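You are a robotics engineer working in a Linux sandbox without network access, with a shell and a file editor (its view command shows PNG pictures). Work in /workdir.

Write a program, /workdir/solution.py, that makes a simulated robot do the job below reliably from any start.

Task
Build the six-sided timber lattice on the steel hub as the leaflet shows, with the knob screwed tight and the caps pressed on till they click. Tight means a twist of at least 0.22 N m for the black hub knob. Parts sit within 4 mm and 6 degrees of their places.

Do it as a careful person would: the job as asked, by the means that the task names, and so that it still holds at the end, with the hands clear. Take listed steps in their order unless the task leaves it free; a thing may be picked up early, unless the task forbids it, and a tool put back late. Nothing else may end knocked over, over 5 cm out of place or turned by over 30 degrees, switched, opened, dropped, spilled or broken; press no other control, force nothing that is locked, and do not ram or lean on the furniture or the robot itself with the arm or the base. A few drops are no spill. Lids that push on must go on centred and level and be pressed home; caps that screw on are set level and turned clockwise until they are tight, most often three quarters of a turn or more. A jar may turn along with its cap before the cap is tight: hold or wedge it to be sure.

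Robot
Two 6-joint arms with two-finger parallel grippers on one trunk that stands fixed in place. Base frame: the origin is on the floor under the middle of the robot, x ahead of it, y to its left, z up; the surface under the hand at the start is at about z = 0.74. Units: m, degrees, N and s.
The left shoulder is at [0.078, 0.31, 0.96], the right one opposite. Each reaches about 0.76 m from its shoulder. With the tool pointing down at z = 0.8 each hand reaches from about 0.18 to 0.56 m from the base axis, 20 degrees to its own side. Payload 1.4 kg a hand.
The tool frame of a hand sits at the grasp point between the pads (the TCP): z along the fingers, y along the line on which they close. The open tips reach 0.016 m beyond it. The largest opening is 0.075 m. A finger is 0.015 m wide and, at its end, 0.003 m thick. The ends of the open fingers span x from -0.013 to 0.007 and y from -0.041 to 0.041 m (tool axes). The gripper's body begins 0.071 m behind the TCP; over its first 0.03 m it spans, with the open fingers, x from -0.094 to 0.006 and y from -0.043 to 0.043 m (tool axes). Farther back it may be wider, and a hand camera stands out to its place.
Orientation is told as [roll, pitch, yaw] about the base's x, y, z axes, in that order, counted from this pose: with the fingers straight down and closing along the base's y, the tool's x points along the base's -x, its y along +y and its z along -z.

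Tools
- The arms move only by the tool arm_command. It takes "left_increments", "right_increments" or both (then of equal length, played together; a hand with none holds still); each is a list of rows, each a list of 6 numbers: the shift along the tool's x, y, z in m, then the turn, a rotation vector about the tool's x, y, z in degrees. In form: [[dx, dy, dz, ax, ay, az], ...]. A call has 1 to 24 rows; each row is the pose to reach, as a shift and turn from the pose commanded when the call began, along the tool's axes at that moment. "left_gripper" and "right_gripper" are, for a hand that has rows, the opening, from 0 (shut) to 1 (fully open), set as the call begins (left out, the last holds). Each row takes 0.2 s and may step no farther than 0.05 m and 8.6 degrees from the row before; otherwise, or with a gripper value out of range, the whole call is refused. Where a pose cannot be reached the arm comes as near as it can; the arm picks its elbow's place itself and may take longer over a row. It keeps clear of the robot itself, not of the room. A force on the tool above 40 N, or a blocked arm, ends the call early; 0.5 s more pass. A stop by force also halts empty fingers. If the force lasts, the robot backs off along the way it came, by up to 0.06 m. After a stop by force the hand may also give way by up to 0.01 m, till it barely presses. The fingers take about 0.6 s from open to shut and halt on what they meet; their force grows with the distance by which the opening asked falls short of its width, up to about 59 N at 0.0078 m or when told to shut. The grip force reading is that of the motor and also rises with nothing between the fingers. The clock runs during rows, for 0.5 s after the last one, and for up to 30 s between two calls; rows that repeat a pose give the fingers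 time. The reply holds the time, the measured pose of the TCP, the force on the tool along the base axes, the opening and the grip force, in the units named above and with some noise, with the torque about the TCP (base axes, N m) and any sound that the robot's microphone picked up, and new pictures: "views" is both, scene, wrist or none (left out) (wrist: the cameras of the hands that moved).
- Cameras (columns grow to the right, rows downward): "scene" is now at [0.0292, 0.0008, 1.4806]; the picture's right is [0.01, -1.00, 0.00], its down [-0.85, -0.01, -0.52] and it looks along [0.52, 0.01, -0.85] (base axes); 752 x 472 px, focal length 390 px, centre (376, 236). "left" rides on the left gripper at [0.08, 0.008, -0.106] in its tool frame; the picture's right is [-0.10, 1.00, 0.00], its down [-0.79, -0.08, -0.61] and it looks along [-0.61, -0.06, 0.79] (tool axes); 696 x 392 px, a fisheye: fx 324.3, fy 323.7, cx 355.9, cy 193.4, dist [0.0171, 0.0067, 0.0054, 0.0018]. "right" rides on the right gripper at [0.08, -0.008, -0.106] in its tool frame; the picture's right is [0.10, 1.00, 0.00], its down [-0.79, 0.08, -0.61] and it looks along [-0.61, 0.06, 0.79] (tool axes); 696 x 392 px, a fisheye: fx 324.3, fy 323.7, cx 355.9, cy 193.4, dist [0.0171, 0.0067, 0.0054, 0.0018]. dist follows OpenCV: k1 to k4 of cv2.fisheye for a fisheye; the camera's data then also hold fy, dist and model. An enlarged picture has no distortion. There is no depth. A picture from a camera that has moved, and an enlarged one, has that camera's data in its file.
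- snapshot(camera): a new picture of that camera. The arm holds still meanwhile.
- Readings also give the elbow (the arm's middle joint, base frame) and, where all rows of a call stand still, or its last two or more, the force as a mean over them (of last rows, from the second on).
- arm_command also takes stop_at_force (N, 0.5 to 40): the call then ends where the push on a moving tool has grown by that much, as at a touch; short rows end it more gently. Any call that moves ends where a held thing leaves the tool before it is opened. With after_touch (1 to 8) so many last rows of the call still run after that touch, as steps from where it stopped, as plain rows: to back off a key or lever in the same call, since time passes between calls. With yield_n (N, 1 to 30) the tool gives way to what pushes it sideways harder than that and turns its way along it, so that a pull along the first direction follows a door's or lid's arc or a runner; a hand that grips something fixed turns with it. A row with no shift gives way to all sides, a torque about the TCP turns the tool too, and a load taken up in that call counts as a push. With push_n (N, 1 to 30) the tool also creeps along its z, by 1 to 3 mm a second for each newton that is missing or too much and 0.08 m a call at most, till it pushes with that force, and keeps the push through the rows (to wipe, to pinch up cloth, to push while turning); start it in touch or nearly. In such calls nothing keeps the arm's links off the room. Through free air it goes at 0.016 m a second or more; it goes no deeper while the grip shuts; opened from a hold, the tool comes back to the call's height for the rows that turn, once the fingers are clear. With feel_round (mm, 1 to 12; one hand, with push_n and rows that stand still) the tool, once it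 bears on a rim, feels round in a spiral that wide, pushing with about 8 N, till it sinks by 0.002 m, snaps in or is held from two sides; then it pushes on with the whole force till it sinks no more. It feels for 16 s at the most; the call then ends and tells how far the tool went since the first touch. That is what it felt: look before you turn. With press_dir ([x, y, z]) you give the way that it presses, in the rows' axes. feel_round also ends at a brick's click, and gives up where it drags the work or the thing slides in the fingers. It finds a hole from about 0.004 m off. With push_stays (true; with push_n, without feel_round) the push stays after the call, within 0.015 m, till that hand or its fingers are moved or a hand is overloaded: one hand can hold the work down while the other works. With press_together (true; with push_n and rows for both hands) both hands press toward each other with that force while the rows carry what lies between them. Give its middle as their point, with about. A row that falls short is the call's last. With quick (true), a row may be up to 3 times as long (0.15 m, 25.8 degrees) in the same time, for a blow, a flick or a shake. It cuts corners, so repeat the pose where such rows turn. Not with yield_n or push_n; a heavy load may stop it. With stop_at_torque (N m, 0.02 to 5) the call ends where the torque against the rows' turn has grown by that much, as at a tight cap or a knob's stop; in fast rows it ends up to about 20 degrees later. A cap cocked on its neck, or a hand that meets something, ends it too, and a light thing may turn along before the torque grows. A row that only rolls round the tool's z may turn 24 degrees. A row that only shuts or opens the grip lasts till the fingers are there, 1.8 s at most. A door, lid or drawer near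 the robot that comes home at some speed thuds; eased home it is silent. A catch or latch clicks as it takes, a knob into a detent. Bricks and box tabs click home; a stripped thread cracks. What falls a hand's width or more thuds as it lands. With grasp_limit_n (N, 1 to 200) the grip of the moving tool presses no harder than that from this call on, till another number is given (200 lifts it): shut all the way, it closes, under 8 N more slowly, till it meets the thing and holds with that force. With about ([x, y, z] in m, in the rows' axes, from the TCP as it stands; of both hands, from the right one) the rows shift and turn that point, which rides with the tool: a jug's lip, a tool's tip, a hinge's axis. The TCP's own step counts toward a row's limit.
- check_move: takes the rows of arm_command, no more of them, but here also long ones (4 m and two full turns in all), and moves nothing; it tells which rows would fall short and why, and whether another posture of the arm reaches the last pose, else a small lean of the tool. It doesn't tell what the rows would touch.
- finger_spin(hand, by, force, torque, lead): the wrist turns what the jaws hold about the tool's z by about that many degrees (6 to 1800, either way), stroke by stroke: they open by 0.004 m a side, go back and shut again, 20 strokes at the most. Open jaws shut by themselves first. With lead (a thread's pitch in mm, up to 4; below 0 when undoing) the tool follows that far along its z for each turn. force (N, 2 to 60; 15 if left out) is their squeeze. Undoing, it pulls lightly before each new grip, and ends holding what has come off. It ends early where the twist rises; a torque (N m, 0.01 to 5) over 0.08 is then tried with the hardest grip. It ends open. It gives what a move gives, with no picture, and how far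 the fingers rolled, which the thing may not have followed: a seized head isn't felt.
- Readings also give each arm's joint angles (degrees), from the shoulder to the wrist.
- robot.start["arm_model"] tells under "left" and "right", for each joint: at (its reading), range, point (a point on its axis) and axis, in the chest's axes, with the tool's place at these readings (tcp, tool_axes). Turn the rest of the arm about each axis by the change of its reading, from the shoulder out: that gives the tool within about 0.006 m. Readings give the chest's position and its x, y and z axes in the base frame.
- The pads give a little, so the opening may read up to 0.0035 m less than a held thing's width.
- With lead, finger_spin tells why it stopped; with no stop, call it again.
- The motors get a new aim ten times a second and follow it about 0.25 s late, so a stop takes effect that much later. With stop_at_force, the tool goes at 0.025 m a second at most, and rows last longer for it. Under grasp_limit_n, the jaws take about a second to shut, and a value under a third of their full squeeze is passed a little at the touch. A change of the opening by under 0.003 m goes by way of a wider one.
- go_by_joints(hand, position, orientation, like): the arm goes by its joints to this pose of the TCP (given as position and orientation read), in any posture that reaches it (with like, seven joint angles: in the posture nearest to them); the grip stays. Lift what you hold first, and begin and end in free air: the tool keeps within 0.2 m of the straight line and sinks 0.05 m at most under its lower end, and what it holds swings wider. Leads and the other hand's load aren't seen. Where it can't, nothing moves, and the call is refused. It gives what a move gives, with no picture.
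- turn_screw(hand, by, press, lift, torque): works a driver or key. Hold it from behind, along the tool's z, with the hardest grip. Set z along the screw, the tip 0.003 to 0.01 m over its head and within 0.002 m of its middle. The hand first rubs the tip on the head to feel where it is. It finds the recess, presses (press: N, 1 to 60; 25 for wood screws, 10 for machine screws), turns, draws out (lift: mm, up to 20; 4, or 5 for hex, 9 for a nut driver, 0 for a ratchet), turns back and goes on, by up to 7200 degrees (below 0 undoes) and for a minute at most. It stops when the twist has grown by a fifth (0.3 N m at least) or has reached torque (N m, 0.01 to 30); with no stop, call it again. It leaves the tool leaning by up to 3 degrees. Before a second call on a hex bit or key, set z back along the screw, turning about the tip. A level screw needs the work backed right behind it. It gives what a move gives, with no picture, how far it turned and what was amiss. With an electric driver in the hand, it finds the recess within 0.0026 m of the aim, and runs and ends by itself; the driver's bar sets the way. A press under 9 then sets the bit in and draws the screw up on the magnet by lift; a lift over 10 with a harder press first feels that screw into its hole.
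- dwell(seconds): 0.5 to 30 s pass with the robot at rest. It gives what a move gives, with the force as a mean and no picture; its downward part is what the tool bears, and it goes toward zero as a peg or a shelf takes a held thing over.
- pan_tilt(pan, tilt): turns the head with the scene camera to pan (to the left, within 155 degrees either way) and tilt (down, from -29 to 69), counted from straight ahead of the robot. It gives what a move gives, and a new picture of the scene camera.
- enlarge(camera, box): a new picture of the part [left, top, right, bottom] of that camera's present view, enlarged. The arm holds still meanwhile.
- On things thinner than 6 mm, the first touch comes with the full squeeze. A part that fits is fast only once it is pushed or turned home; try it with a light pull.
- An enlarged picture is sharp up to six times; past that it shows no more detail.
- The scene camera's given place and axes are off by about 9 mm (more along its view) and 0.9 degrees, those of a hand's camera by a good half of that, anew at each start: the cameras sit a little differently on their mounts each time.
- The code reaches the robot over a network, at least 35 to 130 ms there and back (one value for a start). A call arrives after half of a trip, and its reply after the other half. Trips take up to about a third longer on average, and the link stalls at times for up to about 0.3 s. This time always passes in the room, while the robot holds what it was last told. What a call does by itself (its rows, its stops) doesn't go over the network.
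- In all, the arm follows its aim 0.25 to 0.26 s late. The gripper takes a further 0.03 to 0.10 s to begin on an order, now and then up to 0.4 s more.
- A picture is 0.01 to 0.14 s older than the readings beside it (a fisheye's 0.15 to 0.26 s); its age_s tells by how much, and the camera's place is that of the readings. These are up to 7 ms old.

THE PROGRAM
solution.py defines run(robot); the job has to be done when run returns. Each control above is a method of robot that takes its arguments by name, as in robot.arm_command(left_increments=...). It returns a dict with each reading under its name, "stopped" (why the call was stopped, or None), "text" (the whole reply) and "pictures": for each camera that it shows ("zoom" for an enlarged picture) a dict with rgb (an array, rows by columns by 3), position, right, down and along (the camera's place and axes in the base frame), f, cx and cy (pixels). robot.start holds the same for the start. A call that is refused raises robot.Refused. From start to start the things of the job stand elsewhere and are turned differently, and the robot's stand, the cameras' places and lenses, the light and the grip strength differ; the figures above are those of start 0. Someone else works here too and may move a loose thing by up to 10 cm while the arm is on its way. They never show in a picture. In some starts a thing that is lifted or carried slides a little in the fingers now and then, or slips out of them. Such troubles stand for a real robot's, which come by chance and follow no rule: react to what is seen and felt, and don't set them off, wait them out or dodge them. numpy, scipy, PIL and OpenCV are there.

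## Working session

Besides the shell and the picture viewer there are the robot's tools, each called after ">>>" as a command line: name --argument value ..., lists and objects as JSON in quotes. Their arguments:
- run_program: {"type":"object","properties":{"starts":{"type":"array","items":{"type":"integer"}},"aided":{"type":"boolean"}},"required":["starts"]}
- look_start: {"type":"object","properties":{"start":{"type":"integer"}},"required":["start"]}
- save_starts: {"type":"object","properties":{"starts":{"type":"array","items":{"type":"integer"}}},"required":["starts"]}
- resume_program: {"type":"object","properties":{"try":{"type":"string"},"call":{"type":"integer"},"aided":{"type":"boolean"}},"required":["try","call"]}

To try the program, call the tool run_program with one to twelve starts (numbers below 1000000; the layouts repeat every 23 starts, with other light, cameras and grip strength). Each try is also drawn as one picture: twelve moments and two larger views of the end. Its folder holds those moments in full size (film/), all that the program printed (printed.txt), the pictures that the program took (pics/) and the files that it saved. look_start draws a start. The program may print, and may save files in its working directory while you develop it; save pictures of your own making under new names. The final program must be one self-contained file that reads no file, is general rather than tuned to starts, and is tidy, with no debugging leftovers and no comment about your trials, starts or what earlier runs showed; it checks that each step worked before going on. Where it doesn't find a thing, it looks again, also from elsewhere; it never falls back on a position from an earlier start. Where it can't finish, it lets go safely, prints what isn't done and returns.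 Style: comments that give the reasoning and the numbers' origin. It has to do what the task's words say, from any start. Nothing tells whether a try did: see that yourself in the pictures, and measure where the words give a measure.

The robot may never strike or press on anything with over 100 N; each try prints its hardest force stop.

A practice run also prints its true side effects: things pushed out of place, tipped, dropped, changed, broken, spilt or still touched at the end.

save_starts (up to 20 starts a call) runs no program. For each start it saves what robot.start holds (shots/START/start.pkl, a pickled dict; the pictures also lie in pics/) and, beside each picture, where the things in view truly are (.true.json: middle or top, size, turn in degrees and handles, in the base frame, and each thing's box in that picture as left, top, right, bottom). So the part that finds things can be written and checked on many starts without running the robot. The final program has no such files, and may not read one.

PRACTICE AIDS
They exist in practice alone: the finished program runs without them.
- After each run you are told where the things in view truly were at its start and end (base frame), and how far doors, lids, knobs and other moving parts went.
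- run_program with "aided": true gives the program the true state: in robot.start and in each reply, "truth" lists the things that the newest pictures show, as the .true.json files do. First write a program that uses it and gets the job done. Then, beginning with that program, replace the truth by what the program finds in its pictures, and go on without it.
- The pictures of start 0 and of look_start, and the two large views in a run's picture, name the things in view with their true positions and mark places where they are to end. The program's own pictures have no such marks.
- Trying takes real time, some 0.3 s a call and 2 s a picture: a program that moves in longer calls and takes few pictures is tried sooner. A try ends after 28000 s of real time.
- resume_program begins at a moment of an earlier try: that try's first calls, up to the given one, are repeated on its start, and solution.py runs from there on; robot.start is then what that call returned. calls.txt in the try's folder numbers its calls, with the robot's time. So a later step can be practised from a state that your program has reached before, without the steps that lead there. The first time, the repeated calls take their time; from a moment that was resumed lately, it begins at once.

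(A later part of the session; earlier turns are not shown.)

>>> run_program --starts '[69,70,71,72,73,74,75,76,77,78,79,80]'

```text
start 69: the program ran to its end; ended at 2003 s after 778 calls; force stops 0; side effects: none; picture: runs/034_start69/film.png
truly, at the start (base frame, m): steel hub middle [0.461, -0.095, 0.76], turned -84.0 degrees; dark spoke middle [0.339, 0.239, 0.77], turned -99.0 degrees; dark spoke middle [0.431, 0.28, 0.77], turned -78.0 degrees; dark spoke middle [0.593, 0.428, 0.77], turned 87.0 degrees; dark spoke middle [0.518, 0.06, 0.77], turned 179.0 degrees; dark spoke middle [0.819, 0.215, 0.77], turned -145.0 degrees; dark spoke middle [0.457, 0.43, 0.77], turned -129.0 degrees; pale lath middle [0.427, -0.362, 0.745], turned -74.0 degrees; pale lath middle [0.672, -0.326, 0.745], turned -44.0 degrees; pale lath middle [0.371, -0.559, 0.745], turned 112.0 degrees; pale lath middle [0.575, -0.443, 0.745], turned -168.0 degrees; pale lath middle [0.412, -0.202, 0.745], turned -174.0 degrees; pale lath middle [0.619, -0.131, 0.745], turned 39.0 degrees; orange pin cap middle [0.362, 0.443, 0.748], turned -111.0 degrees; orange pin cap middle [0.366, 0.363, 0.748], turned -169.0 degrees; orange pin cap middle [0.722, 0.274, 0.748], turned -153.0 degrees
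truly, at the end (base frame, m): steel hub middle [0.423, 0.034, 0.761], turned -42.0 degrees; dark spoke middle [0.334, 0.004, 0.77], turned -160.0 degrees; dark spoke middle [0.51, 0.064, 0.77], turned 20.0 degrees; dark spoke middle [0.492, -0.028, 0.77], turned -41.0 degrees; dark spoke middle [0.404, -0.057, 0.77], turned -101.0 degrees; dark spoke middle [0.44, 0.125, 0.77], turned 79.0 degrees; dark spoke middle [0.352, 0.095, 0.77], turned 140.0 degrees; pale lath middle [0.299, 0.057, 0.785], turned 79.0 degrees; pale lath middle [0.545, 0.01, 0.773], turned 79.0 degrees; pale lath middle [0.34, -0.061, 0.774], turned 139.0 degrees; pale lath middle [0.381, 0.152, 0.774], turned -161.0 degrees; pale lath middle [0.463, -0.085, 0.785], turned -161.0 degrees; pale lath middle [0.505, 0.129, 0.785], turned -41.0 degrees; orange pin cap middle [0.285, -0.014, 0.799], turned 163.0 degrees; orange pin cap middle [0.313, 0.128, 0.799], turned -166.0 degrees; orange pin cap middle [0.559, 0.082, 0.799], turned 164.0 degrees
Setback: no part for step 2 can be taken.
calls 778 t 2003.0 cpu 404 MB 487 seated 19 skews [1.1 1.6 1.3 0.9 0.9 1.4] []

start 70: the program ran to its end; ended at 1672 s after 694 calls; force stops 0; side effects: none; picture: runs/034_start70/film.png
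truly, at the start (base frame, m): steel hub middle [0.37, 0.112, 0.76], turned 160.0 degrees; dark spoke middle [0.385, 0.256, 0.77], turned -11.0 degrees; dark spoke middle [0.325, 0.432, 0.77], turned 86.0 degrees; dark spoke middle [0.708, 0.408, 0.77], turned 179.0 degrees; dark spoke middle [0.405, 0.368, 0.77], turned -117.0 degrees; dark spoke middle [0.547, 0.32, 0.77], turned 17.0 degrees; dark spoke middle [0.595, 0.507, 0.77], turned 70.0 degrees; pale lath middle [0.552, 0.0, 0.745], turned 176.0 degrees; pale lath middle [0.275, -0.127, 0.745], turned -97.0 degrees; pale lath middle [0.359, -0.079, 0.745], turned -96.0 degrees; pale lath middle [0.421, -0.167, 0.745], turned -93.0 degrees; pale lath middle [0.562, -0.165, 0.745], turned -138.0 degrees; pale lath middle [0.58, -0.325, 0.745], turned 172.0 degrees; orange pin cap middle [0.277, 0.594, 0.748], turned -1.0 degrees; orange pin cap middle [0.23, 0.353, 0.748], turned 93.0 degrees; orange pin cap middle [0.33, 0.583, 0.748], turned 102.0 degrees
truly, at the end (base frame, m): steel hub middle [0.379, -0.004, 0.761], turned 158.0 degrees; dark spoke middle [0.306, -0.062, 0.77], turned -141.0 degrees; dark spoke middle [0.452, 0.054, 0.77], turned 39.0 degrees; dark spoke middle [0.365, 0.088, 0.77], turned 99.0 degrees; dark spoke middle [0.293, 0.03, 0.77], turned 159.0 degrees; dark spoke middle [0.393, -0.096, 0.77], turned -81.0 degrees; dark spoke middle [0.466, -0.038, 0.77], turned -21.0 degrees; pale lath middle [0.255, -0.023, 0.774], turned -81.0 degrees; pale lath middle [0.3, 0.094, 0.785], turned -141.0 degrees; pale lath middle [0.425, 0.113, 0.773], turned -21.0 degrees; pale lath middle [0.334, -0.122, 0.785], turned 159.0 degrees; pale lath middle [0.503, 0.015, 0.785], turned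 -81.0 degrees; pale lath middle [0.458, -0.102, 0.774], turned -141.0 degrees; orange pin cap middle [0.492, 0.087, 0.799], turned -97.0 degrees; orange pin cap middle [0.514, -0.056, 0.799], turned 71.0 degrees; orange pin cap middle [0.244, 0.048, 0.799], turned 5.0 degrees
Setback: a joint of the left arm is at its end.
calls 694 t 1672.0 cpu 319 MB 245 seated 19 skews [1.5 0.8 1.0 1.4 1.7 1.3] []

start 71: the program ran to its end; ended at 1934 s after 758 calls; force stops 0; side effects: none; picture: runs/034_start71/film.png
truly, at the start (base frame, m): steel hub middle [0.511, 0.044, 0.76], turned -1.0 degrees; dark spoke middle [0.365, 0.483, 0.77], turned 39.0 degrees; dark spoke middle [0.255, 0.065, 0.77], turned 66.0 degrees; dark spoke middle [0.519, 0.47, 0.77], turned 56.0 degrees; dark spoke middle [0.753, 0.257, 0.77], turned 106.0 degrees; dark spoke middle [0.41, 0.289, 0.77], turned -47.0 degrees; dark spoke middle [0.288, 0.258, 0.77], turned 77.0 degrees; pale lath middle [0.269, -0.312, 0.745], turned -98.0 degrees; pale lath middle [0.363, -0.162, 0.745], turned 116.0 degrees; pale lath middle [0.509, -0.178, 0.745], turned -99.0 degrees; pale lath middle [0.236, -0.112, 0.745], turned -90.0 degrees; pale lath middle [0.563, -0.395, 0.745], turned 30.0 degrees; pale lath middle [0.426, -0.358, 0.745], turned -103.0 degrees; orange pin cap middle [0.23, 0.225, 0.748], turned -50.0 degrees; orange pin cap middle [0.23, 0.164, 0.748], turned -88.0 degrees; orange pin cap middle [0.55, 0.264, 0.748], turned 103.0 degrees
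truly, at the end (base frame, m): steel hub middle [0.375, -0.04, 0.761], turned -21.0 degrees; dark spoke middle [0.446, 0.019, 0.77], turned 40.0 degrees; dark spoke middle [0.461, -0.073, 0.77], turned -20.0 degrees; dark spoke middle [0.389, -0.132, 0.77], turned -80.0 degrees; dark spoke middle [0.288, -0.007, 0.77], turned 159.0 degrees; dark spoke middle [0.302, -0.099, 0.77], turned -141.0 degrees; dark spoke middle [0.36, 0.052, 0.77], turned 100.0 degrees; pale lath middle [0.251, -0.06, 0.773], turned -81.0 degrees; pale lath middle [0.418, 0.078, 0.774], turned 159.0 degrees; pale lath middle [0.454, -0.137, 0.774], turned 39.0 degrees; pale lath middle [0.295, 0.057, 0.785], turned -141.0 degrees; pale lath middle [0.498, -0.019, 0.785], turned 100.0 degrees; pale lath middle [0.33, -0.158, 0.785], turned 159.0 degrees; orange pin cap middle [0.24, 0.012, 0.799], turned -12.0 degrees; orange pin cap middle [0.351, 0.103, 0.799], turned -125.0 degrees; orange pin cap middle [0.398, -0.183, 0.799], turned 52.0 degrees
Setback: the fingers have missed a lath.
Setback: a joint of the left arm is at its end.
calls 758 t 1933.3 cpu 382 MB 546 seated 19 skews [1.5 0.8 0.5 0.8 1.0 1.0] []

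start 72: the program ran to its end; ended at 1689 s after 679 calls; force stops 0; side effects: none; picture: runs/034_start72/film.png
truly, at the start (base frame, m): steel hub middle [0.433, 0.226, 0.76], turned -9.0 degrees; dark spoke middle [0.25, 0.382, 0.77], turned -78.0 degrees; dark spoke middle [0.326, 0.486, 0.77], turned 82.0 degrees; dark spoke middle [0.258, 0.133, 0.77], turned 98.0 degrees; dark spoke middle [0.476, 0.38, 0.77], turned 96.0 degrees; dark spoke middle [0.572, 0.146, 0.77], turned -107.0 degrees; dark spoke middle [0.538, 0.609, 0.77], turned -133.0 degrees; pale lath middle [0.424, -0.022, 0.745], turned 98.0 degrees; pale lath middle [0.328, -0.183, 0.745], turned 90.0 degrees; pale lath middle [0.399, -0.223, 0.745], turned -92.0 degrees; pale lath middle [0.301, -0.009, 0.745], turned 155.0 degrees; pale lath middle [0.545, -0.041, 0.745], turned 149.0 degrees; pale lath middle [0.523, -0.183, 0.745], turned -7.0 degrees; orange pin cap middle [0.334, 0.305, 0.748], turned 164.0 degrees; orange pin cap middle [0.562, 0.449, 0.748], turned -63.0 degrees; orange pin cap middle [0.481, 0.487, 0.748], turned 28.0 degrees
truly, at the end (base frame, m): steel hub middle [0.384, 0.101, 0.761], turned -32.0 degrees; dark spoke middle [0.465, 0.146, 0.77], turned 30.0 degrees; dark spoke middle [0.463, 0.054, 0.77], turned -30.0 degrees; dark spoke middle [0.304, 0.15, 0.77], turned 149.0 degrees; dark spoke middle [0.382, 0.009, 0.77], turned -90.0 degrees; dark spoke middle [0.302, 0.057, 0.77], turned -151.0 degrees; dark spoke middle [0.385, 0.195, 0.77], turned 90.0 degrees; pale lath middle [0.258, 0.104, 0.774], turned 89.0 degrees; pale lath middle [0.448, 0.209, 0.773], turned 149.0 degrees; pale lath middle [0.319, -0.006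, 0.785], turned 149.0 degrees; pale lath middle [0.323, 0.212, 0.785], turned -151.0 degrees; pale lath middle [0.509, 0.099, 0.785], turned 89.0 degrees; pale lath middle [0.445, -0.008, 0.774], turned 30.0 degrees; orange pin cap middle [0.257, 0.031, 0.799], turned 86.0 degrees; orange pin cap middle [0.508, 0.027, 0.799], turned -124.0 degrees; orange pin cap middle [0.381, -0.043, 0.799], turned -34.0 degrees
Setback: a lath isn't where it was.
calls 679 t 1689.1 cpu 320 MB 242 seated 19 skews [1.8 1.4 1.0 1.3 1.8 1.9] []

start 73: the program ran to its end; ended at 1808 s after 721 calls; force stops 0; side effects: none; picture: runs/034_start73/film.png
truly, at the start (base frame, m): steel hub middle [0.511, 0.047, 0.76], turned -18.0 degrees; dark spoke middle [0.476, 0.547, 0.77], turned -65.0 degrees; dark spoke middle [0.559, 0.208, 0.77], turned -136.0 degrees; dark spoke middle [0.411, 0.393, 0.77], turned -26.0 degrees; dark spoke middle [0.444, 0.308, 0.77], turned -179.0 degrees; dark spoke middle [0.67, -0.035, 0.77], turned -89.0 degrees; dark spoke middle [0.726, 0.369, 0.77], turned -150.0 degrees; pale lath middle [0.368, -0.025, 0.745], turned 96.0 degrees; pale lath middle [0.459, -0.316, 0.745], turned -74.0 degrees; pale lath middle [0.444, -0.119, 0.745], turned -82.0 degrees; pale lath middle [0.546, -0.476, 0.745], turned -105.0 degrees; pale lath middle [0.563, -0.284, 0.745], turned -91.0 degrees; pale lath middle [0.675, -0.26, 0.745], turned -123.0 degrees; orange pin cap middle [0.557, 0.346, 0.748], turned 35.0 degrees; orange pin cap middle [0.526, 0.397, 0.748], turned -38.0 degrees; orange pin cap middle [0.583, 0.431, 0.748], turned 119.0 degrees
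truly, at the end (base frame, m): steel hub middle [0.424, 0.039, 0.761], turned -51.0 degrees; dark spoke middle [0.332, 0.023, 0.77], turned -170.0 degrees; dark spoke middle [0.365, 0.11, 0.77], turned 130.0 degrees; dark spoke middle [0.392, -0.048, 0.77], turned -110.0 degrees; dark spoke middle [0.456, 0.126, 0.77], turned 70.0 degrees; dark spoke middle [0.516, 0.054, 0.77], turned 10.0 degrees; dark spoke middle [0.483, -0.033, 0.77], turned -50.0 degrees; pale lath middle [0.52, 0.119, 0.774], turned -50.0 degrees; pale lath middle [0.306, 0.082, 0.774], turned 70.0 degrees; pale lath middle [0.541, -0.005, 0.785], turned -110.0 degrees; pale lath middle [0.445, -0.085, 0.773], turned 10.0 degrees; pale lath middle [0.328, -0.042, 0.785], turned 130.0 degrees; pale lath middle [0.403, 0.162, 0.785], turned -170.0 degrees; orange pin cap middle [0.281, 0.014, 0.799], turned -17.0 degrees; orange pin cap middle [0.474, 0.175, 0.799], turned -60.0 degrees; orange pin cap middle [0.374, -0.097, 0.799], turned 68.0 degrees
calls 721 t 1807.6 cpu 322 MB 248 seated 19 skews [1.0 1.4 1.5 1.3 1.0 1.0] []

start 74: the program ran to its end; ended at 1669 s after 682 calls; force stops 0; side effects: none; picture: runs/034_start74/film.png
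truly, at the start (base frame, m): steel hub middle [0.267, 0.1, 0.76], turned -39.0 degrees; dark spoke middle [0.288, 0.416, 0.77], turned -83.0 degrees; dark spoke middle [0.474, 0.548, 0.77], turned 124.0 degrees; dark spoke middle [0.352, 0.712, 0.77], turned -4.0 degrees; dark spoke middle [0.275, 0.275, 0.77], turned -162.0 degrees; dark spoke middle [0.535, 0.72, 0.77], turned 147.0 degrees; dark spoke middle [0.429, 0.229, 0.77], turned -147.0 degrees; pale lath middle [0.389, -0.286, 0.745], turned 8.0 degrees; pale lath middle [0.386, 0.061, 0.745], turned -91.0 degrees; pale lath middle [0.442, -0.218, 0.745], turned 0.0 degrees; pale lath middle [0.43, -0.005, 0.745], turned -90.0 degrees; pale lath middle [0.531, 0.246, 0.745], turned 90.0 degrees; pale lath middle [0.563, -0.097, 0.745], turned -153.0 degrees; orange pin cap middle [0.312, 0.558, 0.748], turned -138.0 degrees; orange pin cap middle [0.242, 0.556, 0.748], turned 146.0 degrees; orange pin cap middle [0.356, 0.519, 0.748], turned 24.0 degrees
truly, at the end (base frame, m): steel hub middle [0.365, 0.079, 0.761], turned -32.0 degrees; dark spoke middle [0.285, 0.128, 0.77], turned 149.0 degrees; dark spoke middle [0.362, -0.014, 0.77], turned -91.0 degrees; dark spoke middle [0.444, 0.031, 0.77], turned -31.0 degrees; dark spoke middle [0.283, 0.035, 0.77], turned -151.0 degrees; dark spoke middle [0.446, 0.124, 0.77], turned 30.0 degrees; dark spoke middle [0.367, 0.172, 0.77], turned 89.0 degrees; pale lath middle [0.239, 0.082, 0.773], turned 89.0 degrees; pale lath middle [0.429, 0.187, 0.774], turned -31.0 degrees; pale lath middle [0.299, -0.028, 0.785], turned -32.0 degrees; pale lath middle [0.304, 0.189, 0.785], turned 29.0 degrees; pale lath middle [0.49, 0.076, 0.785], turned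 89.0 degrees; pale lath middle [0.424, -0.03, 0.774], turned -151.0 degrees; orange pin cap middle [0.361, -0.065, 0.799], turned 130.0 degrees; orange pin cap middle [0.24, 0.154, 0.799], turned 39.0 degrees; orange pin cap middle [0.367, 0.224, 0.799], turned -24.0 degrees
calls 682 t 1668.5 cpu 312 MB 255 seated 19 skews [1.6 1.1 1.1 0.9 0.9 1.2] []

start 75: the program ran to its end; ended at 1706 s after 712 calls; force stops 0; side effects: none; picture: runs/034_start75/film.png
truly, at the start (base frame, m): steel hub middle [0.415, 0.12, 0.76], turned -90.0 degrees; dark spoke middle [0.308, 0.382, 0.77], turned 115.0 degrees; dark spoke middle [0.28, 0.118, 0.77], turned -2.0 degrees; dark spoke middle [0.629, 0.513, 0.77], turned 143.0 degrees; dark spoke middle [0.353, 0.553, 0.77], turned 129.0 degrees; dark spoke middle [0.559, 0.186, 0.77], turned -21.0 degrees; dark spoke middle [0.656, 0.413, 0.77], turned -10.0 degrees; pale lath middle [0.235, -0.151, 0.745], turned -87.0 degrees; pale lath middle [0.384, -0.175, 0.745], turned -168.0 degrees; pale lath middle [0.375, -0.383, 0.745], turned -89.0 degrees; pale lath middle [0.438, -0.071, 0.745], turned -1.0 degrees; pale lath middle [0.673, -0.221, 0.745], turned 74.0 degrees; pale lath middle [0.579, -0.19, 0.745], turned -77.0 degrees; orange pin cap middle [0.235, 0.247, 0.748], turned -142.0 degrees; orange pin cap middle [0.514, 0.393, 0.748], turned 94.0 degrees; orange pin cap middle [0.544, 0.661, 0.748], turned -58.0 degrees
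truly, at the end (base frame, m): steel hub middle [0.414, 0.059, 0.761], turned -111.0 degrees; dark spoke middle [0.323, 0.044, 0.77], turned -170.0 degrees; dark spoke middle [0.382, -0.028, 0.77], turned -110.0 degrees; dark spoke middle [0.447, 0.146, 0.77], turned 70.0 degrees; dark spoke middle [0.355, 0.131, 0.77], turned 130.0 degrees; dark spoke middle [0.506, 0.074, 0.77], turned 10.0 degrees; dark spoke middle [0.473, -0.013, 0.77], turned -50.0 degrees; pale lath middle [0.511, 0.138, 0.774], turned -50.0 degrees; pale lath middle [0.297, 0.103, 0.774], turned -110.0 degrees; pale lath middle [0.318, -0.021, 0.785], turned 130.0 degrees; pale lath middle [0.532, 0.015, 0.785], turned 69.0 degrees; pale lath middle [0.394, 0.182, 0.785], turned 10.0 degrees; pale lath middle [0.435, -0.065, 0.773], turned -170.0 degrees; orange pin cap middle [0.322, 0.17, 0.799], turned 106.0 degrees; orange pin cap middle [0.364, -0.077, 0.799], turned 42.0 degrees; orange pin cap middle [0.506, -0.053, 0.799], turned -108.0 degrees
Setback: the fingers don't get down beside a spoke.
calls 712 t 1705.5 cpu 319 MB 254 seated 19 skews [1.0 0.9 1.3 1.7 1.8 1.1] []

start 76: the program ran to its end; ended at 1880 s after 750 calls; force stops 0; side effects: none; picture: runs/034_start76/film.png
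truly, at the start (base frame, m): steel hub middle [0.455, 0.138, 0.76], turned 96.0 degrees; dark spoke middle [0.326, 0.309, 0.77], turned -127.0 degrees; dark spoke middle [0.301, 0.564, 0.77], turned -64.0 degrees; dark spoke middle [0.303, 0.157, 0.77], turned -59.0 degrees; dark spoke middle [0.435, 0.567, 0.77], turned 48.0 degrees; dark spoke middle [0.656, 0.511, 0.77], turned 67.0 degrees; dark spoke middle [0.53, 0.311, 0.77], turned -102.0 degrees; pale lath middle [0.357, -0.083, 0.745], turned 102.0 degrees; pale lath middle [0.443, -0.309, 0.745], turned -12.0 degrees; pale lath middle [0.471, -0.153, 0.745], turned 84.0 degrees; pale lath middle [0.703, -0.143, 0.745], turned -175.0 degrees; pale lath middle [0.56, -0.174, 0.745], turned -89.0 degrees; pale lath middle [0.535, 0.039, 0.745], turned -173.0 degrees; orange pin cap middle [0.408, 0.659, 0.748], turned 117.0 degrees; orange pin cap middle [0.409, 0.368, 0.748], turned -40.0 degrees; orange pin cap middle [0.566, 0.556, 0.748], turned 7.0 degrees
truly, at the end (base frame, m): steel hub middle [0.378, 0.037, 0.761], turned 78.0 degrees; dark spoke middle [0.395, 0.129, 0.77], turned 80.0 degrees; dark spoke middle [0.29, 0.008, 0.77], turned -161.0 degrees; dark spoke middle [0.359, -0.054, 0.77], turned -101.0 degrees; dark spoke middle [0.447, -0.024, 0.77], turned -41.0 degrees; dark spoke middle [0.466, 0.068, 0.77], turned 20.0 degrees; dark spoke middle [0.308, 0.098, 0.77], turned 139.0 degrees; pale lath middle [0.254, 0.062, 0.773], turned 79.0 degrees; pale lath middle [0.417, -0.081, 0.773], turned 19.0 degrees; pale lath middle [0.294, -0.057, 0.784], turned -41.0 degrees; pale lath middle [0.501, 0.014, 0.784], turned -101.0 degrees; pale lath middle [0.337, 0.156, 0.784],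 turned -161.0 degrees; pale lath middle [0.46, 0.133, 0.773], turned 139.0 degrees; orange pin cap middle [0.405, 0.18, 0.799], turned 46.0 degrees; orange pin cap middle [0.269, 0.132, 0.799], turned -142.0 degrees; orange pin cap middle [0.348, -0.105, 0.799], turned -79.0 degrees
Setback: the left arm was stopped: stopped in row 1 (left hand): the held thing left the tool; the commanded pose is now the measured one.
Setback: the fingers don't get down beside a spoke.
calls 750 t 1879.4 cpu 347 MB 246 seated 19 skews [1.9 1.6 1.2 0.8 0.6 1.5] []

start 77: the program ran to its end; ended at 1804 s after 735 calls; force stops 0; side effects: none; picture: runs/034_start77/film.png
truly, at the start (base frame, m): steel hub middle [0.453, 0.02, 0.76], turned -126.0 degrees; dark spoke middle [0.317, 0.045, 0.77], turned 75.0 degrees; dark spoke middle [0.578, 0.343, 0.77], turned 17.0 degrees; dark spoke middle [0.427, 0.213, 0.77], turned -97.0 degrees; dark spoke middle [0.366, 0.286, 0.77], turned 84.0 degrees; dark spoke middle [0.551, 0.12, 0.77], turned 0.0 degrees; dark spoke middle [0.567, 0.241, 0.77], turned 17.0 degrees; pale lath middle [0.501, -0.395, 0.745], turned -22.0 degrees; pale lath middle [0.304, -0.386, 0.745], turned -93.0 degrees; pale lath middle [0.35, -0.202, 0.745], turned -136.0 degrees; pale lath middle [0.486, -0.189, 0.745], turned -84.0 degrees; pale lath middle [0.582, -0.207, 0.745], turned 63.0 degrees; pale lath middle [0.717, -0.426, 0.745], turned 117.0 degrees; orange pin cap middle [0.441, 0.361, 0.748], turned -35.0 degrees; orange pin cap middle [0.293, 0.351, 0.748], turned -131.0 degrees; orange pin cap middle [0.34, 0.447, 0.748], turned -104.0 degrees
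truly, at the end (base frame, m): steel hub middle [0.371, 0.085, 0.761], turned -103.0 degrees; dark spoke middle [0.302, 0.146, 0.77], turned 139.0 degrees; dark spoke middle [0.283, 0.055, 0.77], turned -161.0 degrees; dark spoke middle [0.44, 0.022, 0.77], turned -41.0 degrees; dark spoke middle [0.39, 0.175, 0.77], turned 78.0 degrees; dark spoke middle [0.459, 0.113, 0.77], turned 19.0 degrees; dark spoke middle [0.352, -0.007, 0.77], turned -101.0 degrees; pale lath middle [0.411, -0.035, 0.774], turned 19.0 degrees; pale lath middle [0.288, -0.01, 0.785], turned -41.0 degrees; pale lath middle [0.455, 0.178, 0.773], turned 138.0 degrees; pale lath middle [0.248, 0.11, 0.774], turned -102.0 degrees; pale lath middle [0.494, 0.059, 0.785], turned 79.0 degrees; pale lath middle [0.331, 0.204, 0.785], turned -161.0 degrees; orange pin cap middle [0.342, -0.058, 0.799], turned -78.0 degrees; orange pin cap middle [0.262, 0.18, 0.799], turned -158.0 degrees; orange pin cap middle [0.508, 0.13, 0.799], turned -161.0 degrees
Setback: the fingers don't get down beside a lath.
Setback: there is no room beside a cap.
calls 735 t 1803.5 cpu 348 MB 244 seated 19 skews [1.2 1.1 1.7 1.6 1.5 1.5] []

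start 78: the program ran to its end; ended at 2108 s after 859 calls; force stops 0; side effects: none; picture: runs/034_start78/film.png
truly, at the start (base frame, m): steel hub middle [0.446, -0.272, 0.76], turned -99.0 degrees; dark spoke middle [0.285, 0.202, 0.77], turned 101.0 degrees; dark spoke middle [0.517, -0.13, 0.77], turned -165.0 degrees; dark spoke middle [0.428, 0.114, 0.77], turned 99.0 degrees; dark spoke middle [0.519, 0.271, 0.77], turned -127.0 degrees; dark spoke middle [0.756, 0.307, 0.77], turned -62.0 degrees; dark spoke middle [0.574, -0.001, 0.77], turned 36.0 degrees; pale lath middle [0.548, -0.459, 0.745], turned -85.0 degrees; pale lath middle [0.628, -0.419, 0.745], turned 91.0 degrees; pale lath middle [0.328, -0.156, 0.745], turned -104.0 degrees; pale lath middle [0.482, -0.488, 0.745], turned -91.0 degrees; pale lath middle [0.381, -0.438, 0.745], turned 108.0 degrees; pale lath middle [0.625, -0.214, 0.745], turned -96.0 degrees; orange pin cap middle [0.529, 0.08, 0.748], turned -94.0 degrees; orange pin cap middle [0.324, 0.0, 0.748], turned 150.0 degrees; orange pin cap middle [0.435, 0.241, 0.748], turned -1.0 degrees
truly, at the end (base frame, m): steel hub middle [0.375, -0.062, 0.761], turned -82.0 degrees; dark spoke middle [0.446, -0.003, 0.77], turned 40.0 degrees; dark spoke middle [0.303, -0.12, 0.77], turned -140.0 degrees; dark spoke middle [0.288, -0.029, 0.77], turned 160.0 degrees; dark spoke middle [0.359, 0.03, 0.77], turned 100.0 degrees; dark spoke middle [0.389, -0.154, 0.77], turned -81.0 degrees; dark spoke middle [0.461, -0.095, 0.77], turned -20.0 degrees; pale lath middle [0.251, -0.082, 0.774], turned -80.0 degrees; pale lath middle [0.418, 0.056, 0.773], turned 160.0 degrees; pale lath middle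 [0.294, 0.035, 0.785], turned -140.0 degrees; pale lath middle [0.454, -0.159, 0.774], turned 40.0 degrees; pale lath middle [0.33, -0.179, 0.785], turned 159.0 degrees; pale lath middle [0.498, -0.041, 0.785], turned -81.0 degrees; orange pin cap middle [0.51, -0.113, 0.799], turned -115.0 degrees; orange pin cap middle [0.397, -0.205, 0.799], turned 97.0 degrees; orange pin cap middle [0.35, 0.081, 0.799], turned -22.0 degrees
Setback: the fingers have missed a cap.
Setback: the right arm was stopped: stopped in row 1 (right hand): the held thing left the tool; the commanded pose is now the measured one.
Setback: the fingers have missed a knob.
Setback: a cap isn't where it was.
calls 859 t 2107.5 cpu 394 MB 545 seated 19 skews [1.8 1.6 1.5 1.5 1.2 1.1] []

start 79: the program ran to its end; ended at 1832 s after 742 calls; force stops 0; side effects: none; picture: runs/034_start79/film.png
truly, at the start (base frame, m): steel hub middle [0.517, 0.082, 0.76], turned 87.0 degrees; dark spoke middle [0.291, 0.262, 0.77], turned -85.0 degrees; dark spoke middle [0.372, 0.303, 0.77], turned 103.0 degrees; dark spoke middle [0.504, 0.494, 0.77], turned -27.0 degrees; dark spoke middle [0.719, 0.432, 0.77], turned 91.0 degrees; dark spoke middle [0.497, 0.301, 0.77], turned 29.0 degrees; dark spoke middle [0.637, 0.248, 0.77], turned 83.0 degrees; pale lath middle [0.389, -0.047, 0.745], turned 71.0 degrees; pale lath middle [0.315, -0.256, 0.745], turned 98.0 degrees; pale lath middle [0.579, -0.125, 0.745], turned -64.0 degrees; pale lath middle [0.309, 0.016, 0.745], turned 88.0 degrees; pale lath middle [0.47, -0.289, 0.745], turned -144.0 degrees; pale lath middle [0.67, -0.327, 0.745], turned 117.0 degrees; orange pin cap middle [0.371, 0.155, 0.748], turned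 -110.0 degrees; orange pin cap middle [0.456, 0.181, 0.748], turned -157.0 degrees; orange pin cap middle [0.345, 0.458, 0.748], turned 111.0 degrees
truly, at the end (base frame, m): steel hub middle [0.377, -0.062, 0.761], turned 97.0 degrees; dark spoke middle [0.303, -0.119, 0.77], turned -142.0 degrees; dark spoke middle [0.365, 0.03, 0.77], turned 98.0 degrees; dark spoke middle [0.389, -0.155, 0.77], turned -82.0 degrees; dark spoke middle [0.291, -0.027, 0.77], turned 159.0 degrees; dark spoke middle [0.451, -0.005, 0.77], turned 38.0 degrees; dark spoke middle [0.463, -0.098, 0.77], turned -22.0 degrees; pale lath middle [0.425, 0.054, 0.774], turned -22.0 degrees; pale lath middle [0.33, -0.179, 0.785], turned -22.0 degrees; pale lath middle [0.252, -0.08, 0.773], turned -82.0 degrees; pale lath middle [0.454, -0.162, 0.774], turned 38.0 degrees; pale lath middle [0.3, 0.037, 0.785], turned -142.0 degrees; pale lath middle [0.501, -0.045, 0.785], turned -82.0 degrees; orange pin cap middle [0.511, -0.118, 0.799], turned -131.0 degrees; orange pin cap middle [0.243, -0.008, 0.799], turned 134.0 degrees; orange pin cap middle [0.263, -0.151, 0.799], turned 12.0 degrees
Setback: a hub isn't where it was.
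calls 742 t 1831.7 cpu 333 MB 262 seated 19 skews [1.8 1.5 1.9 1.7 1.6 1.2] []

start 80: the program ran to its end; ended at 1758 s after 724 calls; force stops 0; side effects: none; picture: runs/034_start80/film.png
truly, at the start (base frame, m): steel hub middle [0.561, -0.091, 0.76], turned -166.0 degrees; dark spoke middle [0.233, 0.186, 0.77], turned 106.0 degrees; dark spoke middle [0.432, 0.219, 0.77], turned -92.0 degrees; dark spoke middle [0.366, 0.356, 0.77], turned -95.0 degrees; dark spoke middle [0.299, 0.478, 0.77], turned -70.0 degrees; dark spoke middle [0.508, 0.12, 0.77], turned -107.0 degrees; dark spoke middle [0.544, 0.324, 0.77], turned 35.0 degrees; pale lath middle [0.304, -0.334, 0.745], turned 124.0 degrees; pale lath middle [0.36, -0.123, 0.745], turned -6.0 degrees; pale lath middle [0.324, 0.016, 0.745], turned 170.0 degrees; pale lath middle [0.638, -0.332, 0.745], turned 79.0 degrees; pale lath middle [0.51, -0.318, 0.745], turned -90.0 degrees; pale lath middle [0.581, -0.294, 0.745], turned -90.0 degrees; orange pin cap middle [0.429, 0.462, 0.748], turned -122.0 degrees; orange pin cap middle [0.534, 0.408, 0.748], turned 116.0 degrees; orange pin cap middle [0.305, 0.345, 0.748], turned -28.0 degrees
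truly, at the end (base frame, m): steel hub middle [0.367, 0.096, 0.761], turned -165.0 degrees; dark spoke middle [0.278, 0.072, 0.77], turned -165.0 degrees; dark spoke middle [0.457, 0.121, 0.77], turned 16.0 degrees; dark spoke middle [0.391, 0.186, 0.77], turned 76.0 degrees; dark spoke middle [0.301, 0.162, 0.77], turned 136.0 degrees; dark spoke middle [0.343, 0.006, 0.77], turned -105.0 degrees; dark spoke middle [0.433, 0.031, 0.77], turned -44.0 degrees; pale lath middle [0.4, -0.025, 0.773], turned -165.0 degrees; pale lath middle [0.455, 0.186, 0.774], turned -44.0 degrees; pale lath middle [0.333, 0.217, 0.785], turned -165.0 degrees; pale lath middle [0.488, 0.065, 0.785], turned 76.0 degrees; pale lath middle [0.246, 0.128, 0.774], turned 76.0 degrees; pale lath middle [0.279, 0.008, 0.785], turned -45.0 degrees; orange pin cap middle [0.264, 0.198, 0.799], turned -152.0 degrees; orange pin cap middle [0.507, 0.135, 0.799], turned 57.0 degrees; orange pin cap middle [0.403, 0.237, 0.799], turned -58.0 degrees
Setback: the left arm was stopped: stopped in row 1 (left hand): the held thing left the tool; the commanded pose is now the measured one.
Setback: the right arm was stopped: stopped in row 1 (right hand): the held thing left the tool; the commanded pose is now the measured one.
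calls 724 t 1758.2 cpu 354 MB 249 seated 19 skews [1.5 1.3 1.3 1.0 1.0 1.2] []
```

```bash
cd /workdir; diff -r src /tmp/src_b034 && echo same; cat dev/ev.py; for s in 69 70 71 72 73 74 75 76 77 78 79 80; do echo "== $s snaps $(grep -c 'snap' runs/034_start$s/log.txt) pops $(grep -c 'pop' runs/034_start$s/log.txt) thuds $(grep -c thud runs/034_start$s/log.txt)"; grep -n 'SETBACK' runs/034_start$s/log.txt | cut -c1-130; grep 'knob z' runs/034_start$s/log.txt | tail -1 | cut -c1-220; done
```

```text
same
import sys,re
# ev.py run [from [to]] : compact events
f=sys.argv[1];a=int(sys.argv[2]) if len(sys.argv)>2 else 0;b=int(sys.argv[3]) if len(sys.argv)>3 else 1e9;full=len(sys.argv)>4
last=None
for l in open(f'/workdir/runs/{f}/log.txt'):
    m=re.match(r'\[(\d+)\]',l)
    if not m or not a<=int(m[1])<=b: continue
    l=re.sub(r'(\d)\.\d\b',r'\1',l.rstrip()) if re.search('MOVE|lose|identify|RECOVER',l) else l.rstrip()
    l=re.sub(r' +',' ',l).replace('[ ','[')
    if 'out of reach' in l:
        if last!='o': print(l[:6],'out of reach',l[l.find('(row'):][:90])
        last='o';continue
    if 'END' in l or 'stops so far' in l and 'stopped' not in l and 'heard' not in l: continue
    if not full and re.search(r' see | press | off \[| knob z|heard: snap|> arm_command .*stopped',l): continue
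    last=None;print(re.sub(r' t \d+$| at \[.*?\] w',' w',l)[:150])
== 69 snaps 6 pops 0 thuds 0
88:[206] SETBACK no part for step 2 can be taken
106:[236] SETBACK a joint of the right arm is at its end
[486]   knob z 28.2 stroke 175 twist 1.00 [ 1  9  8 10  8  5  9  6  1  9  6  8  6 19  7  5  9 10  4 12 22 21 25 37 49 40 56 56] F [-0.3 -1.2 27.0] hub [420.6  40.6  79.9]
== 70 snaps 6 pops 0 thuds 0
278:[662] SETBACK a joint of the left arm is at its end
[423]   knob z 27.8 stroke 185 twist 1.00 [ 1 -3 12  7  6 12  6  8 22 22 28 30 34 43 49 59] F [-0.9 -0.2 24.1] hub [369.9  -2.5  39.5]
== 71 snaps 6 pops 0 thuds 0
10:[59] SETBACK the fingers have missed a lath
298:[728] SETBACK a joint of the left arm is at its end
[481]   knob z 27.7 stroke 175 twist 1.00 [ 7 13 10 12  7 10 10  9 12  8  5 13 14  9 13 13 43 33 55 49] F [ 0.5 -0.1 28.3] hub [370.7 -39.8  39.5]
== 72 snaps 6 pops 0 thuds 0
9:[47] SETBACK a lath isn't where it was
17:[65] SETBACK a joint of the right arm is at its end
[415]   knob z 28.2 stroke 180 twist 1.00 [ 4 10  9  8  9 11  8  3  7 10  4 -2  7 15  7 15  3  8 17 21 20 22 22 31 41 39 40 52 63] F [ 1.8 -1.4 27.6] hub [383.7 100.9  29.9]
== 73 snaps 6 pops 0 thuds 0
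[445]   knob z 28.0 stroke 180 twist 1.00 [15 11  7 13 11 17 23 31 41 44 38 47 63] F [-3.7  0.2 29.2] hub [433.7  39.6  10.0]
== 74 snaps 6 pops 0 thuds 0
[409]   knob z 28.3 stroke 185 twist 1.00 [-2 14 10 14  9 13  9  7  8 11  5  5  5  7 13  6  4 10 19 14 14 50 43 48 59] F [ 1.8 -0.4 27.2] hub [368.1  79.6  29.8]
== 75 snaps 6 pops 0 thuds 0
84:[214] SETBACK the fingers don't get down beside a spoke
86:[217] SETBACK a joint of the left arm is at its end
[453]   knob z 28.0 stroke 180 twist 1.00 [ 2 11  4  5  9  4  7  8  3 11  7 10  5  8  7  9 10  9 11 10 19 16 26 23 32 40 38 38 54 64] F [ 3.2 -1.5 28.2] hub [412.8  60.8   9.6]
== 76 snaps 6 pops 0 thuds 0
51:[149] SETBACK the left arm was stopped: stopped in row 1 (left hand): the held thing left the tool; the commanded pose is now t
101:[237] SETBACK the fingers don't get down beside a spoke
[487]   knob z 28.0 stroke 180 twist 1.00 [ 5 10  1  7 10 12  7 14  7 28 61] F [ 1.0  0.8 25.9] hub [368.9  39.6  19.2]
== 77 snaps 6 pops 0 thuds 0
207:[543] SETBACK the fingers don't get down beside a lath
291:[703] SETBACK there is no room beside a cap
[408]   knob z 28.2 stroke 180 twist 1.00 [ 0  6  3  5  7  7  8  3  7  7  1  7  1  8 11 13 11 11 13 16 30 25 32 37 44 59] F [ 2.9 -5.6 24.5] hub [375.3  78.2  19.2]
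== 78 snaps 6 pops 0 thuds 0
10:[58] SETBACK the fingers have missed a cap
76:[213] SETBACK the right arm was stopped: stopped in row 1 (right hand): the held thing left the tool; the commanded pose is now
181:[491] SETBACK the fingers have missed a knob
331:[827] SETBACK a cap isn't where it was
[583]   knob z 27.4 stroke 175 twist 1.00 [-2  5  5 15 11 12 13  5  7 12 17 19 26 26 26 50 39 52 57] F [ 2.2  0.8 26.5] hub [377.3 -60.5  40.1]
== 79 snaps 6 pops 0 thuds 0
20:[94] SETBACK a hub isn't where it was
85:[223] SETBACK a joint of the left arm is at its end
[477]   knob z 27.9 stroke 180 twist 1.00 [-9  4  9 11 10  9 18 12 19 18 26 19 27 34 41 43 51 56] F [ 1.4 -3.5 25.8] hub [377.6 -60.0  39.5]
== 80 snaps 6 pops 0 thuds 0
43:[135] SETBACK the left arm was stopped: stopped in row 1 (left hand): the held thing left the tool; the commanded pose is now t
191:[489] SETBACK the right arm was stopped: stopped in row 1 (right hand): the held thing left the tool; the commanded pose is no
[435]   knob z 27.9 stroke 180 twist 1.00 [ 3 11  4  9  2  7 10  2  4  7  6  3  3 -4 10  5  8 10  5 11 26 38 36 39 45 46 58] F [ 3.0 -4.9 26.2] hub [369.9 100.9  19.8]
```

```bash
cd /workdir; e(){ echo "=== $1 $2-$3"; python3 dev/ev.py 034_start$1 $2 $3 $4; }; e 69 150 300; e 71 40 100 1; e 78 40 100 1; e 78 195 240; e 78 470 520 1
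```

```text
=== 69 150-300
[156] MOVE mount spoke 5 left seat 3 from [490 308 740] lean 0 tilt 12 w 22 cost 1 w
[177] MOVE carry spoke 3 left to [493 443] from [590 436 740] lean 0 tilt 36 w 8 cost 7 w
[188] MOVE mount spoke 3 left seat 4 from [493 442 740] lean 0 tilt 24 w 22 cost 0 w
[206] SETBACK no part for step 2 can be taken
[211] identify scene spoke False [818 223 740]
[214] identify left spoke False [844 254 740]
[216] identify left spoke False [821 224 740]
[218] identify left spoke False [807 215 740]
[220] identify left spoke False [811 229 740]
[222] identify left spoke True [822 224 740] [818 223 740 -0 -0 -144]
[222] ROUND step 2 missing [] hub [420.6 40.4 80.1] skews [-0.6 -1.0 -0.9 -0.8 -0.8]
[222] MOVE carry lath 11 right to [406 320] from [618 -124 740] lean 0 tilt 46 w 24 cost 15 w
[236] MOVE sweep lath 11 left to [409 320] push spoke [818 223] -> [808 242] from [409 320 740] lean 0 tilt 0 w 24 cost -1 w
[236] SETBACK a joint of the right arm is at its end
[257] lose spoke 6 [806 238 740]
[262] identify scene spoke False [805 239 740]
[265] identify left spoke True [821 243 740] [806 239 740 -0 -0 -168]
[265] ROUND step 2 missing [] hub [420.3 40.4 80.1] skews [-0.6 -1.0 -0.9 -0.8 -0.9]
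[265] MOVE carry spoke 6 left to [504 460] from [806 239 740] lean 0 tilt 60 w 8 cost 11 w
[278] MOVE mount spoke 6 left seat 0 from [507 458 740] lean 0 tilt 12 w 22 cost 0 w
=== 71 40-100
[41] ROUND step 2 missing [] hub [507.2 43.9 59.1] skews []
[41] MOVE carry lath 9 right to [314 -526] from [233 -110 740] lean 0 tilt 0 w 24 cost 6 w
[43] see h90 l77 l59 l87 s56 | arm [0.5 1.2 0.1] hub [-0.2 -0.3] 1.4s
[44] see h81 l86 l80 c78 | arm [0.5 -1.0 -1.0] hub [0.3 -0.0] 1.1s
[49] see L91 k83 l83 l84 | arm [-1.4 1.1 0.2] hub [-0.0 0.0] held [-0.1 -0.1 0.1 0.0 -0.2 -0.2] 0.6s
[53] MOVE carry lath 12 right to [527 -265] from [505 -178 740] lean 0 tilt 0 w 24 cost 2 w
[56] see l87 l85 c86 s70 | arm [-1.6 0.7 1.1] hub [0.0 -0.0] 0.7s
[57] see l87 c88 s67 l82 | arm [0.1 -0.4 -0.3] hub [-0.1 -0.2] 1.0s
[59] lose lath 12 [513 -188 740]
[59] SETBACK the fingers have missed a lath
[59] RECOVER lath held False op 0 at [513 -188 740]
[67] identify scene lath True [562 -247 740] [562 -248 740 0 0 88]
[67] ROUND step 2 missing [] hub [507.0 43.4 59.2] skews []
[67] MOVE carry lath 13 right to [476 -532] from [358 -161 740] lean 0 tilt 0 w 24 cost 3 w
[69] see l86 l89 l87 l94 | arm [-0.1 -1.3 0.7] hub [0.0 0.1] 0.7s
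[70] see l85 l93 l88 | arm [0.7 -0.2 0.2] hub [-0.0 0.0] 0.6s
[75] see L87 h56 k85 l86 l89 s97 | arm [-0.3 0.2 -0.1] hub [0.1 -0.1] held [0.1 0.1 0.2 0.0 0.0 -0.0] 1.2s
[79] MOVE carry cap 16 left to [334 175] from [319 -11 740] lean 0 tilt 0 w 19 cost 1 w
[82] see h83 c78 c78 c82 l92 | arm [1.2 0.6 -0.2] hub [-0.1 0.2] 1.1s
[83] see h78 c82 c80 c92 l93 | arm [-0.3 -0.5 -0.2] hub [-0.2 0.1] 1.0s
[87] see C79 s94 c81 s99 s92 s95 l88 l96 l97 l68 | arm [0.0 0.2 -0.1] hub [-0.0 0.0] held [-0.1 -0.0 -0.6 -0.0 0.7 0.0] 1.7s
[91] MOVE carry cap 19 left to [395 183] from [364 77 740] lean 0 tilt 0 w 19 cost 1 w
[92] see h86 c73 s95 c84 s88 c77 l97 l96 k74 | arm [0.1 -0.4 0.1] hub [0.1 -0.0] 1.6s
[93] see c80 c78 s86 c80 s97 c83 l95 l93 k74 | arm [-0.4 -0.6 0.1] hub [-0.5 -0.3] 1.5s
[97] see C80 h86 c61 s90 c86 s75 s99 l93 l96 l96 | arm [0.8 0.5 0.4] hub [0.1 0.1] held [0.2 -0.5 -0.6 -0.2 0.8 0.0] 1.1s
=== 78 40-100
[40] ROUND step 2 missing [] hub [450.6 -269.7 21.8] skews []
[40] MOVE carry lath 11 right to [312 -441] from [332 -154 740] lean 0 tilt 0 w 24 cost 1 w
[42] see h78 l76 c83 s90 s84 l83 | arm [0.1 0.6 -0.7] hub [0.1 0.1] 1.0s
[43] see h79 l71 s91 s86 l86 | arm [0.3 -0.8 0.2] hub [-0.0 0.0] 0.8s
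[48] see L69 h85 l75 l89 l87 l85 | arm [-0.0 0.8 -1.0] hub [-0.5 -0.2] held [-0.6 -0.2 -0.1 -0.2 -0.2 -0.1] 0.8s
[52] MOVE carry cap 15 right to [345 -276] from [423 -17 740] lean 0 tilt 0 w 19 cost 1 w
[54] see h78 c70 s82 s85 c78 s72 c77 l92 s87 l90 | arm [2.0 -1.8 0.7] hub [0.2 0.1] 1.3s
[55] see h72 c68 s85 s89 c79 l97 s84 c80 l96 s68 | arm [0.1 -0.6 0.1] hub [0.0 0.1] 1.3s
[58] lose cap 15 [423 -18 740]
[58] SETBACK the fingers have missed a cap
[58] RECOVER cap held False op 0 at [423 -18 740]
[66] identify scene cap True [487 12 740] [487 11 740 0 0 0]
[66] ROUND step 2 missing [] hub [450.2 -269.5 21.8] skews []
[66] MOVE carry cap 15 left to [496 121] from [487 11 740] lean 0 tilt 24 w 19 cost 1 w
[68] see h80 c80 c84 s79 s93 l91 s73 l88 l81 l86 | arm [0.4 -0.1 2.7] hub [-0.0 0.6] 1.4s
[69] see h70 c76 c84 s91 s94 s74 l71 l70 l86 l86 | arm [-1.4 -0.3 -0.8] hub [-0.1 -0.1] 1.1s
[73] see C85 c78 s98 s99 s87 s93 c81 s74 l87 l77 l82 | arm [0.9 -0.2 0.6] hub [-0.1 -0.0] held [-1.7 0.2 -1.0 0.3 1.3 0.0] 1.4s
[77] MOVE carry cap 19 left to [350 161] from [326 0 740] lean 0 tilt 0 w 19 cost 1 w
[78] see c76 s96 c77 c86 s96 | arm [0.9 1.2 -0.2] hub [-0.0 0.9] 0.6s
[79] see c74 s100 c81 c79 s83 | arm [1.1 -0.1 0.6] hub [0.0 0.0] 0.6s
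[84] see C75 s94 s75 c82 c85 s74 | arm [1.1 -1.1 0.1] hub [-0.0 -0.1] held [-0.2 0.3 0.1 -0.6 0.4 0.0] 0.9s
[88] MOVE carry hub 0 right to [376 -60] from [450 -268 740] lean 0 tilt 0 w 8 cost 0 w
[91] see h74 s88 l77 l84 l87 l90 s91 c82 s93 c84 | arm [0.6 0.6 0.4] hub [0.1 -0.5] 1.4s
[92] see h74 s88 l84 l88 l84 s91 c83 s81 c88 s82 | arm [-0.0 -0.8 -0.2] hub [0.1 -0.2] 1.4s
[96] see H75 s88 s72 c87 s76 l98 c69 c77 l98 | arm [1.4 0.2 -0.1] hub [1.5 -0.0] held [-0.2 -0.3 0.1 -0.4 -0.0 0.0] 1.7s
[100] MOVE carry lath 9 right to [409 266] from [553 -454 740] lean 0 tilt 36 w 24 cost 16 w
=== 78 195-240
[204] MOVE mount spoke 4 right seat 0 from [576 2 740] lean 0 tilt 36 w 22 cost 1 w
[213] SETBACK the right arm was stopped: stopped in row 1 (right hand): the held thing left the tool; the commanded pose is now the measured one
[213] RECOVER spoke held True op 0 at [576 2 767]
[214] lose spoke 4 [576 2 767]
[221] identify scene spoke True [576 1 740] [575 1 740 0 0 35]
[221] ROUND step 2 missing [] hub [376.8 -60.3 40.7] skews [-1.1 -0.7]
[221] MOVE mount spoke 4 right seat 5 from [575 1 740] lean 0 tilt 36 w 22 cost 3 w
[238] MOVE mount spoke 1 left seat 1 from [519 274 740] lean 0 tilt 12 w 22 cost 0 w
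=== 78 470-520
[484] knob z 27.8 stroke 180 twist 0.00 [-2 6 7 5 13 6 8 7 8 5 6 9 9 6 8 9 6 9 8 12 10 8 3 9 11] F [0.6 0.3 26.7] hub [377.7 -60.4 40.2]
[488] see s63 s80 s78 s87 s75 c64 | arm [-0.7 1.1 -0.4] hub [0.0 -0.3] 1.3s
[491] SETBACK the fingers have missed a knob
[491] RECOVER knob held False op 52 at [377 -60 766]
[498] ROUND step 3 missing [] hub [377.3 -60.3 40.3] skews [-0.3 -0.4 -0.5 -0.4 -0.8 -0.8]
[498] MOVE screw knob 7 right seat 0 from [377 -60 766] lean 0 tilt 0 w 41 cost 0 w
[500] see k55 h70 s71 s79 s73 s77 s71 s94 c69 c84 | arm [0.1 0.7 0.0] hub [0.1 -0.1] 1.6s
[501] see k70 h73 s67 s91 s78 s72 s65 s98 c78 | arm [-0.7 -0.6 -0.3] hub [0.2 0.1] 1.4s
[504] press 30 0 dz -5.5 F [3.2 3.3 27.7]
```

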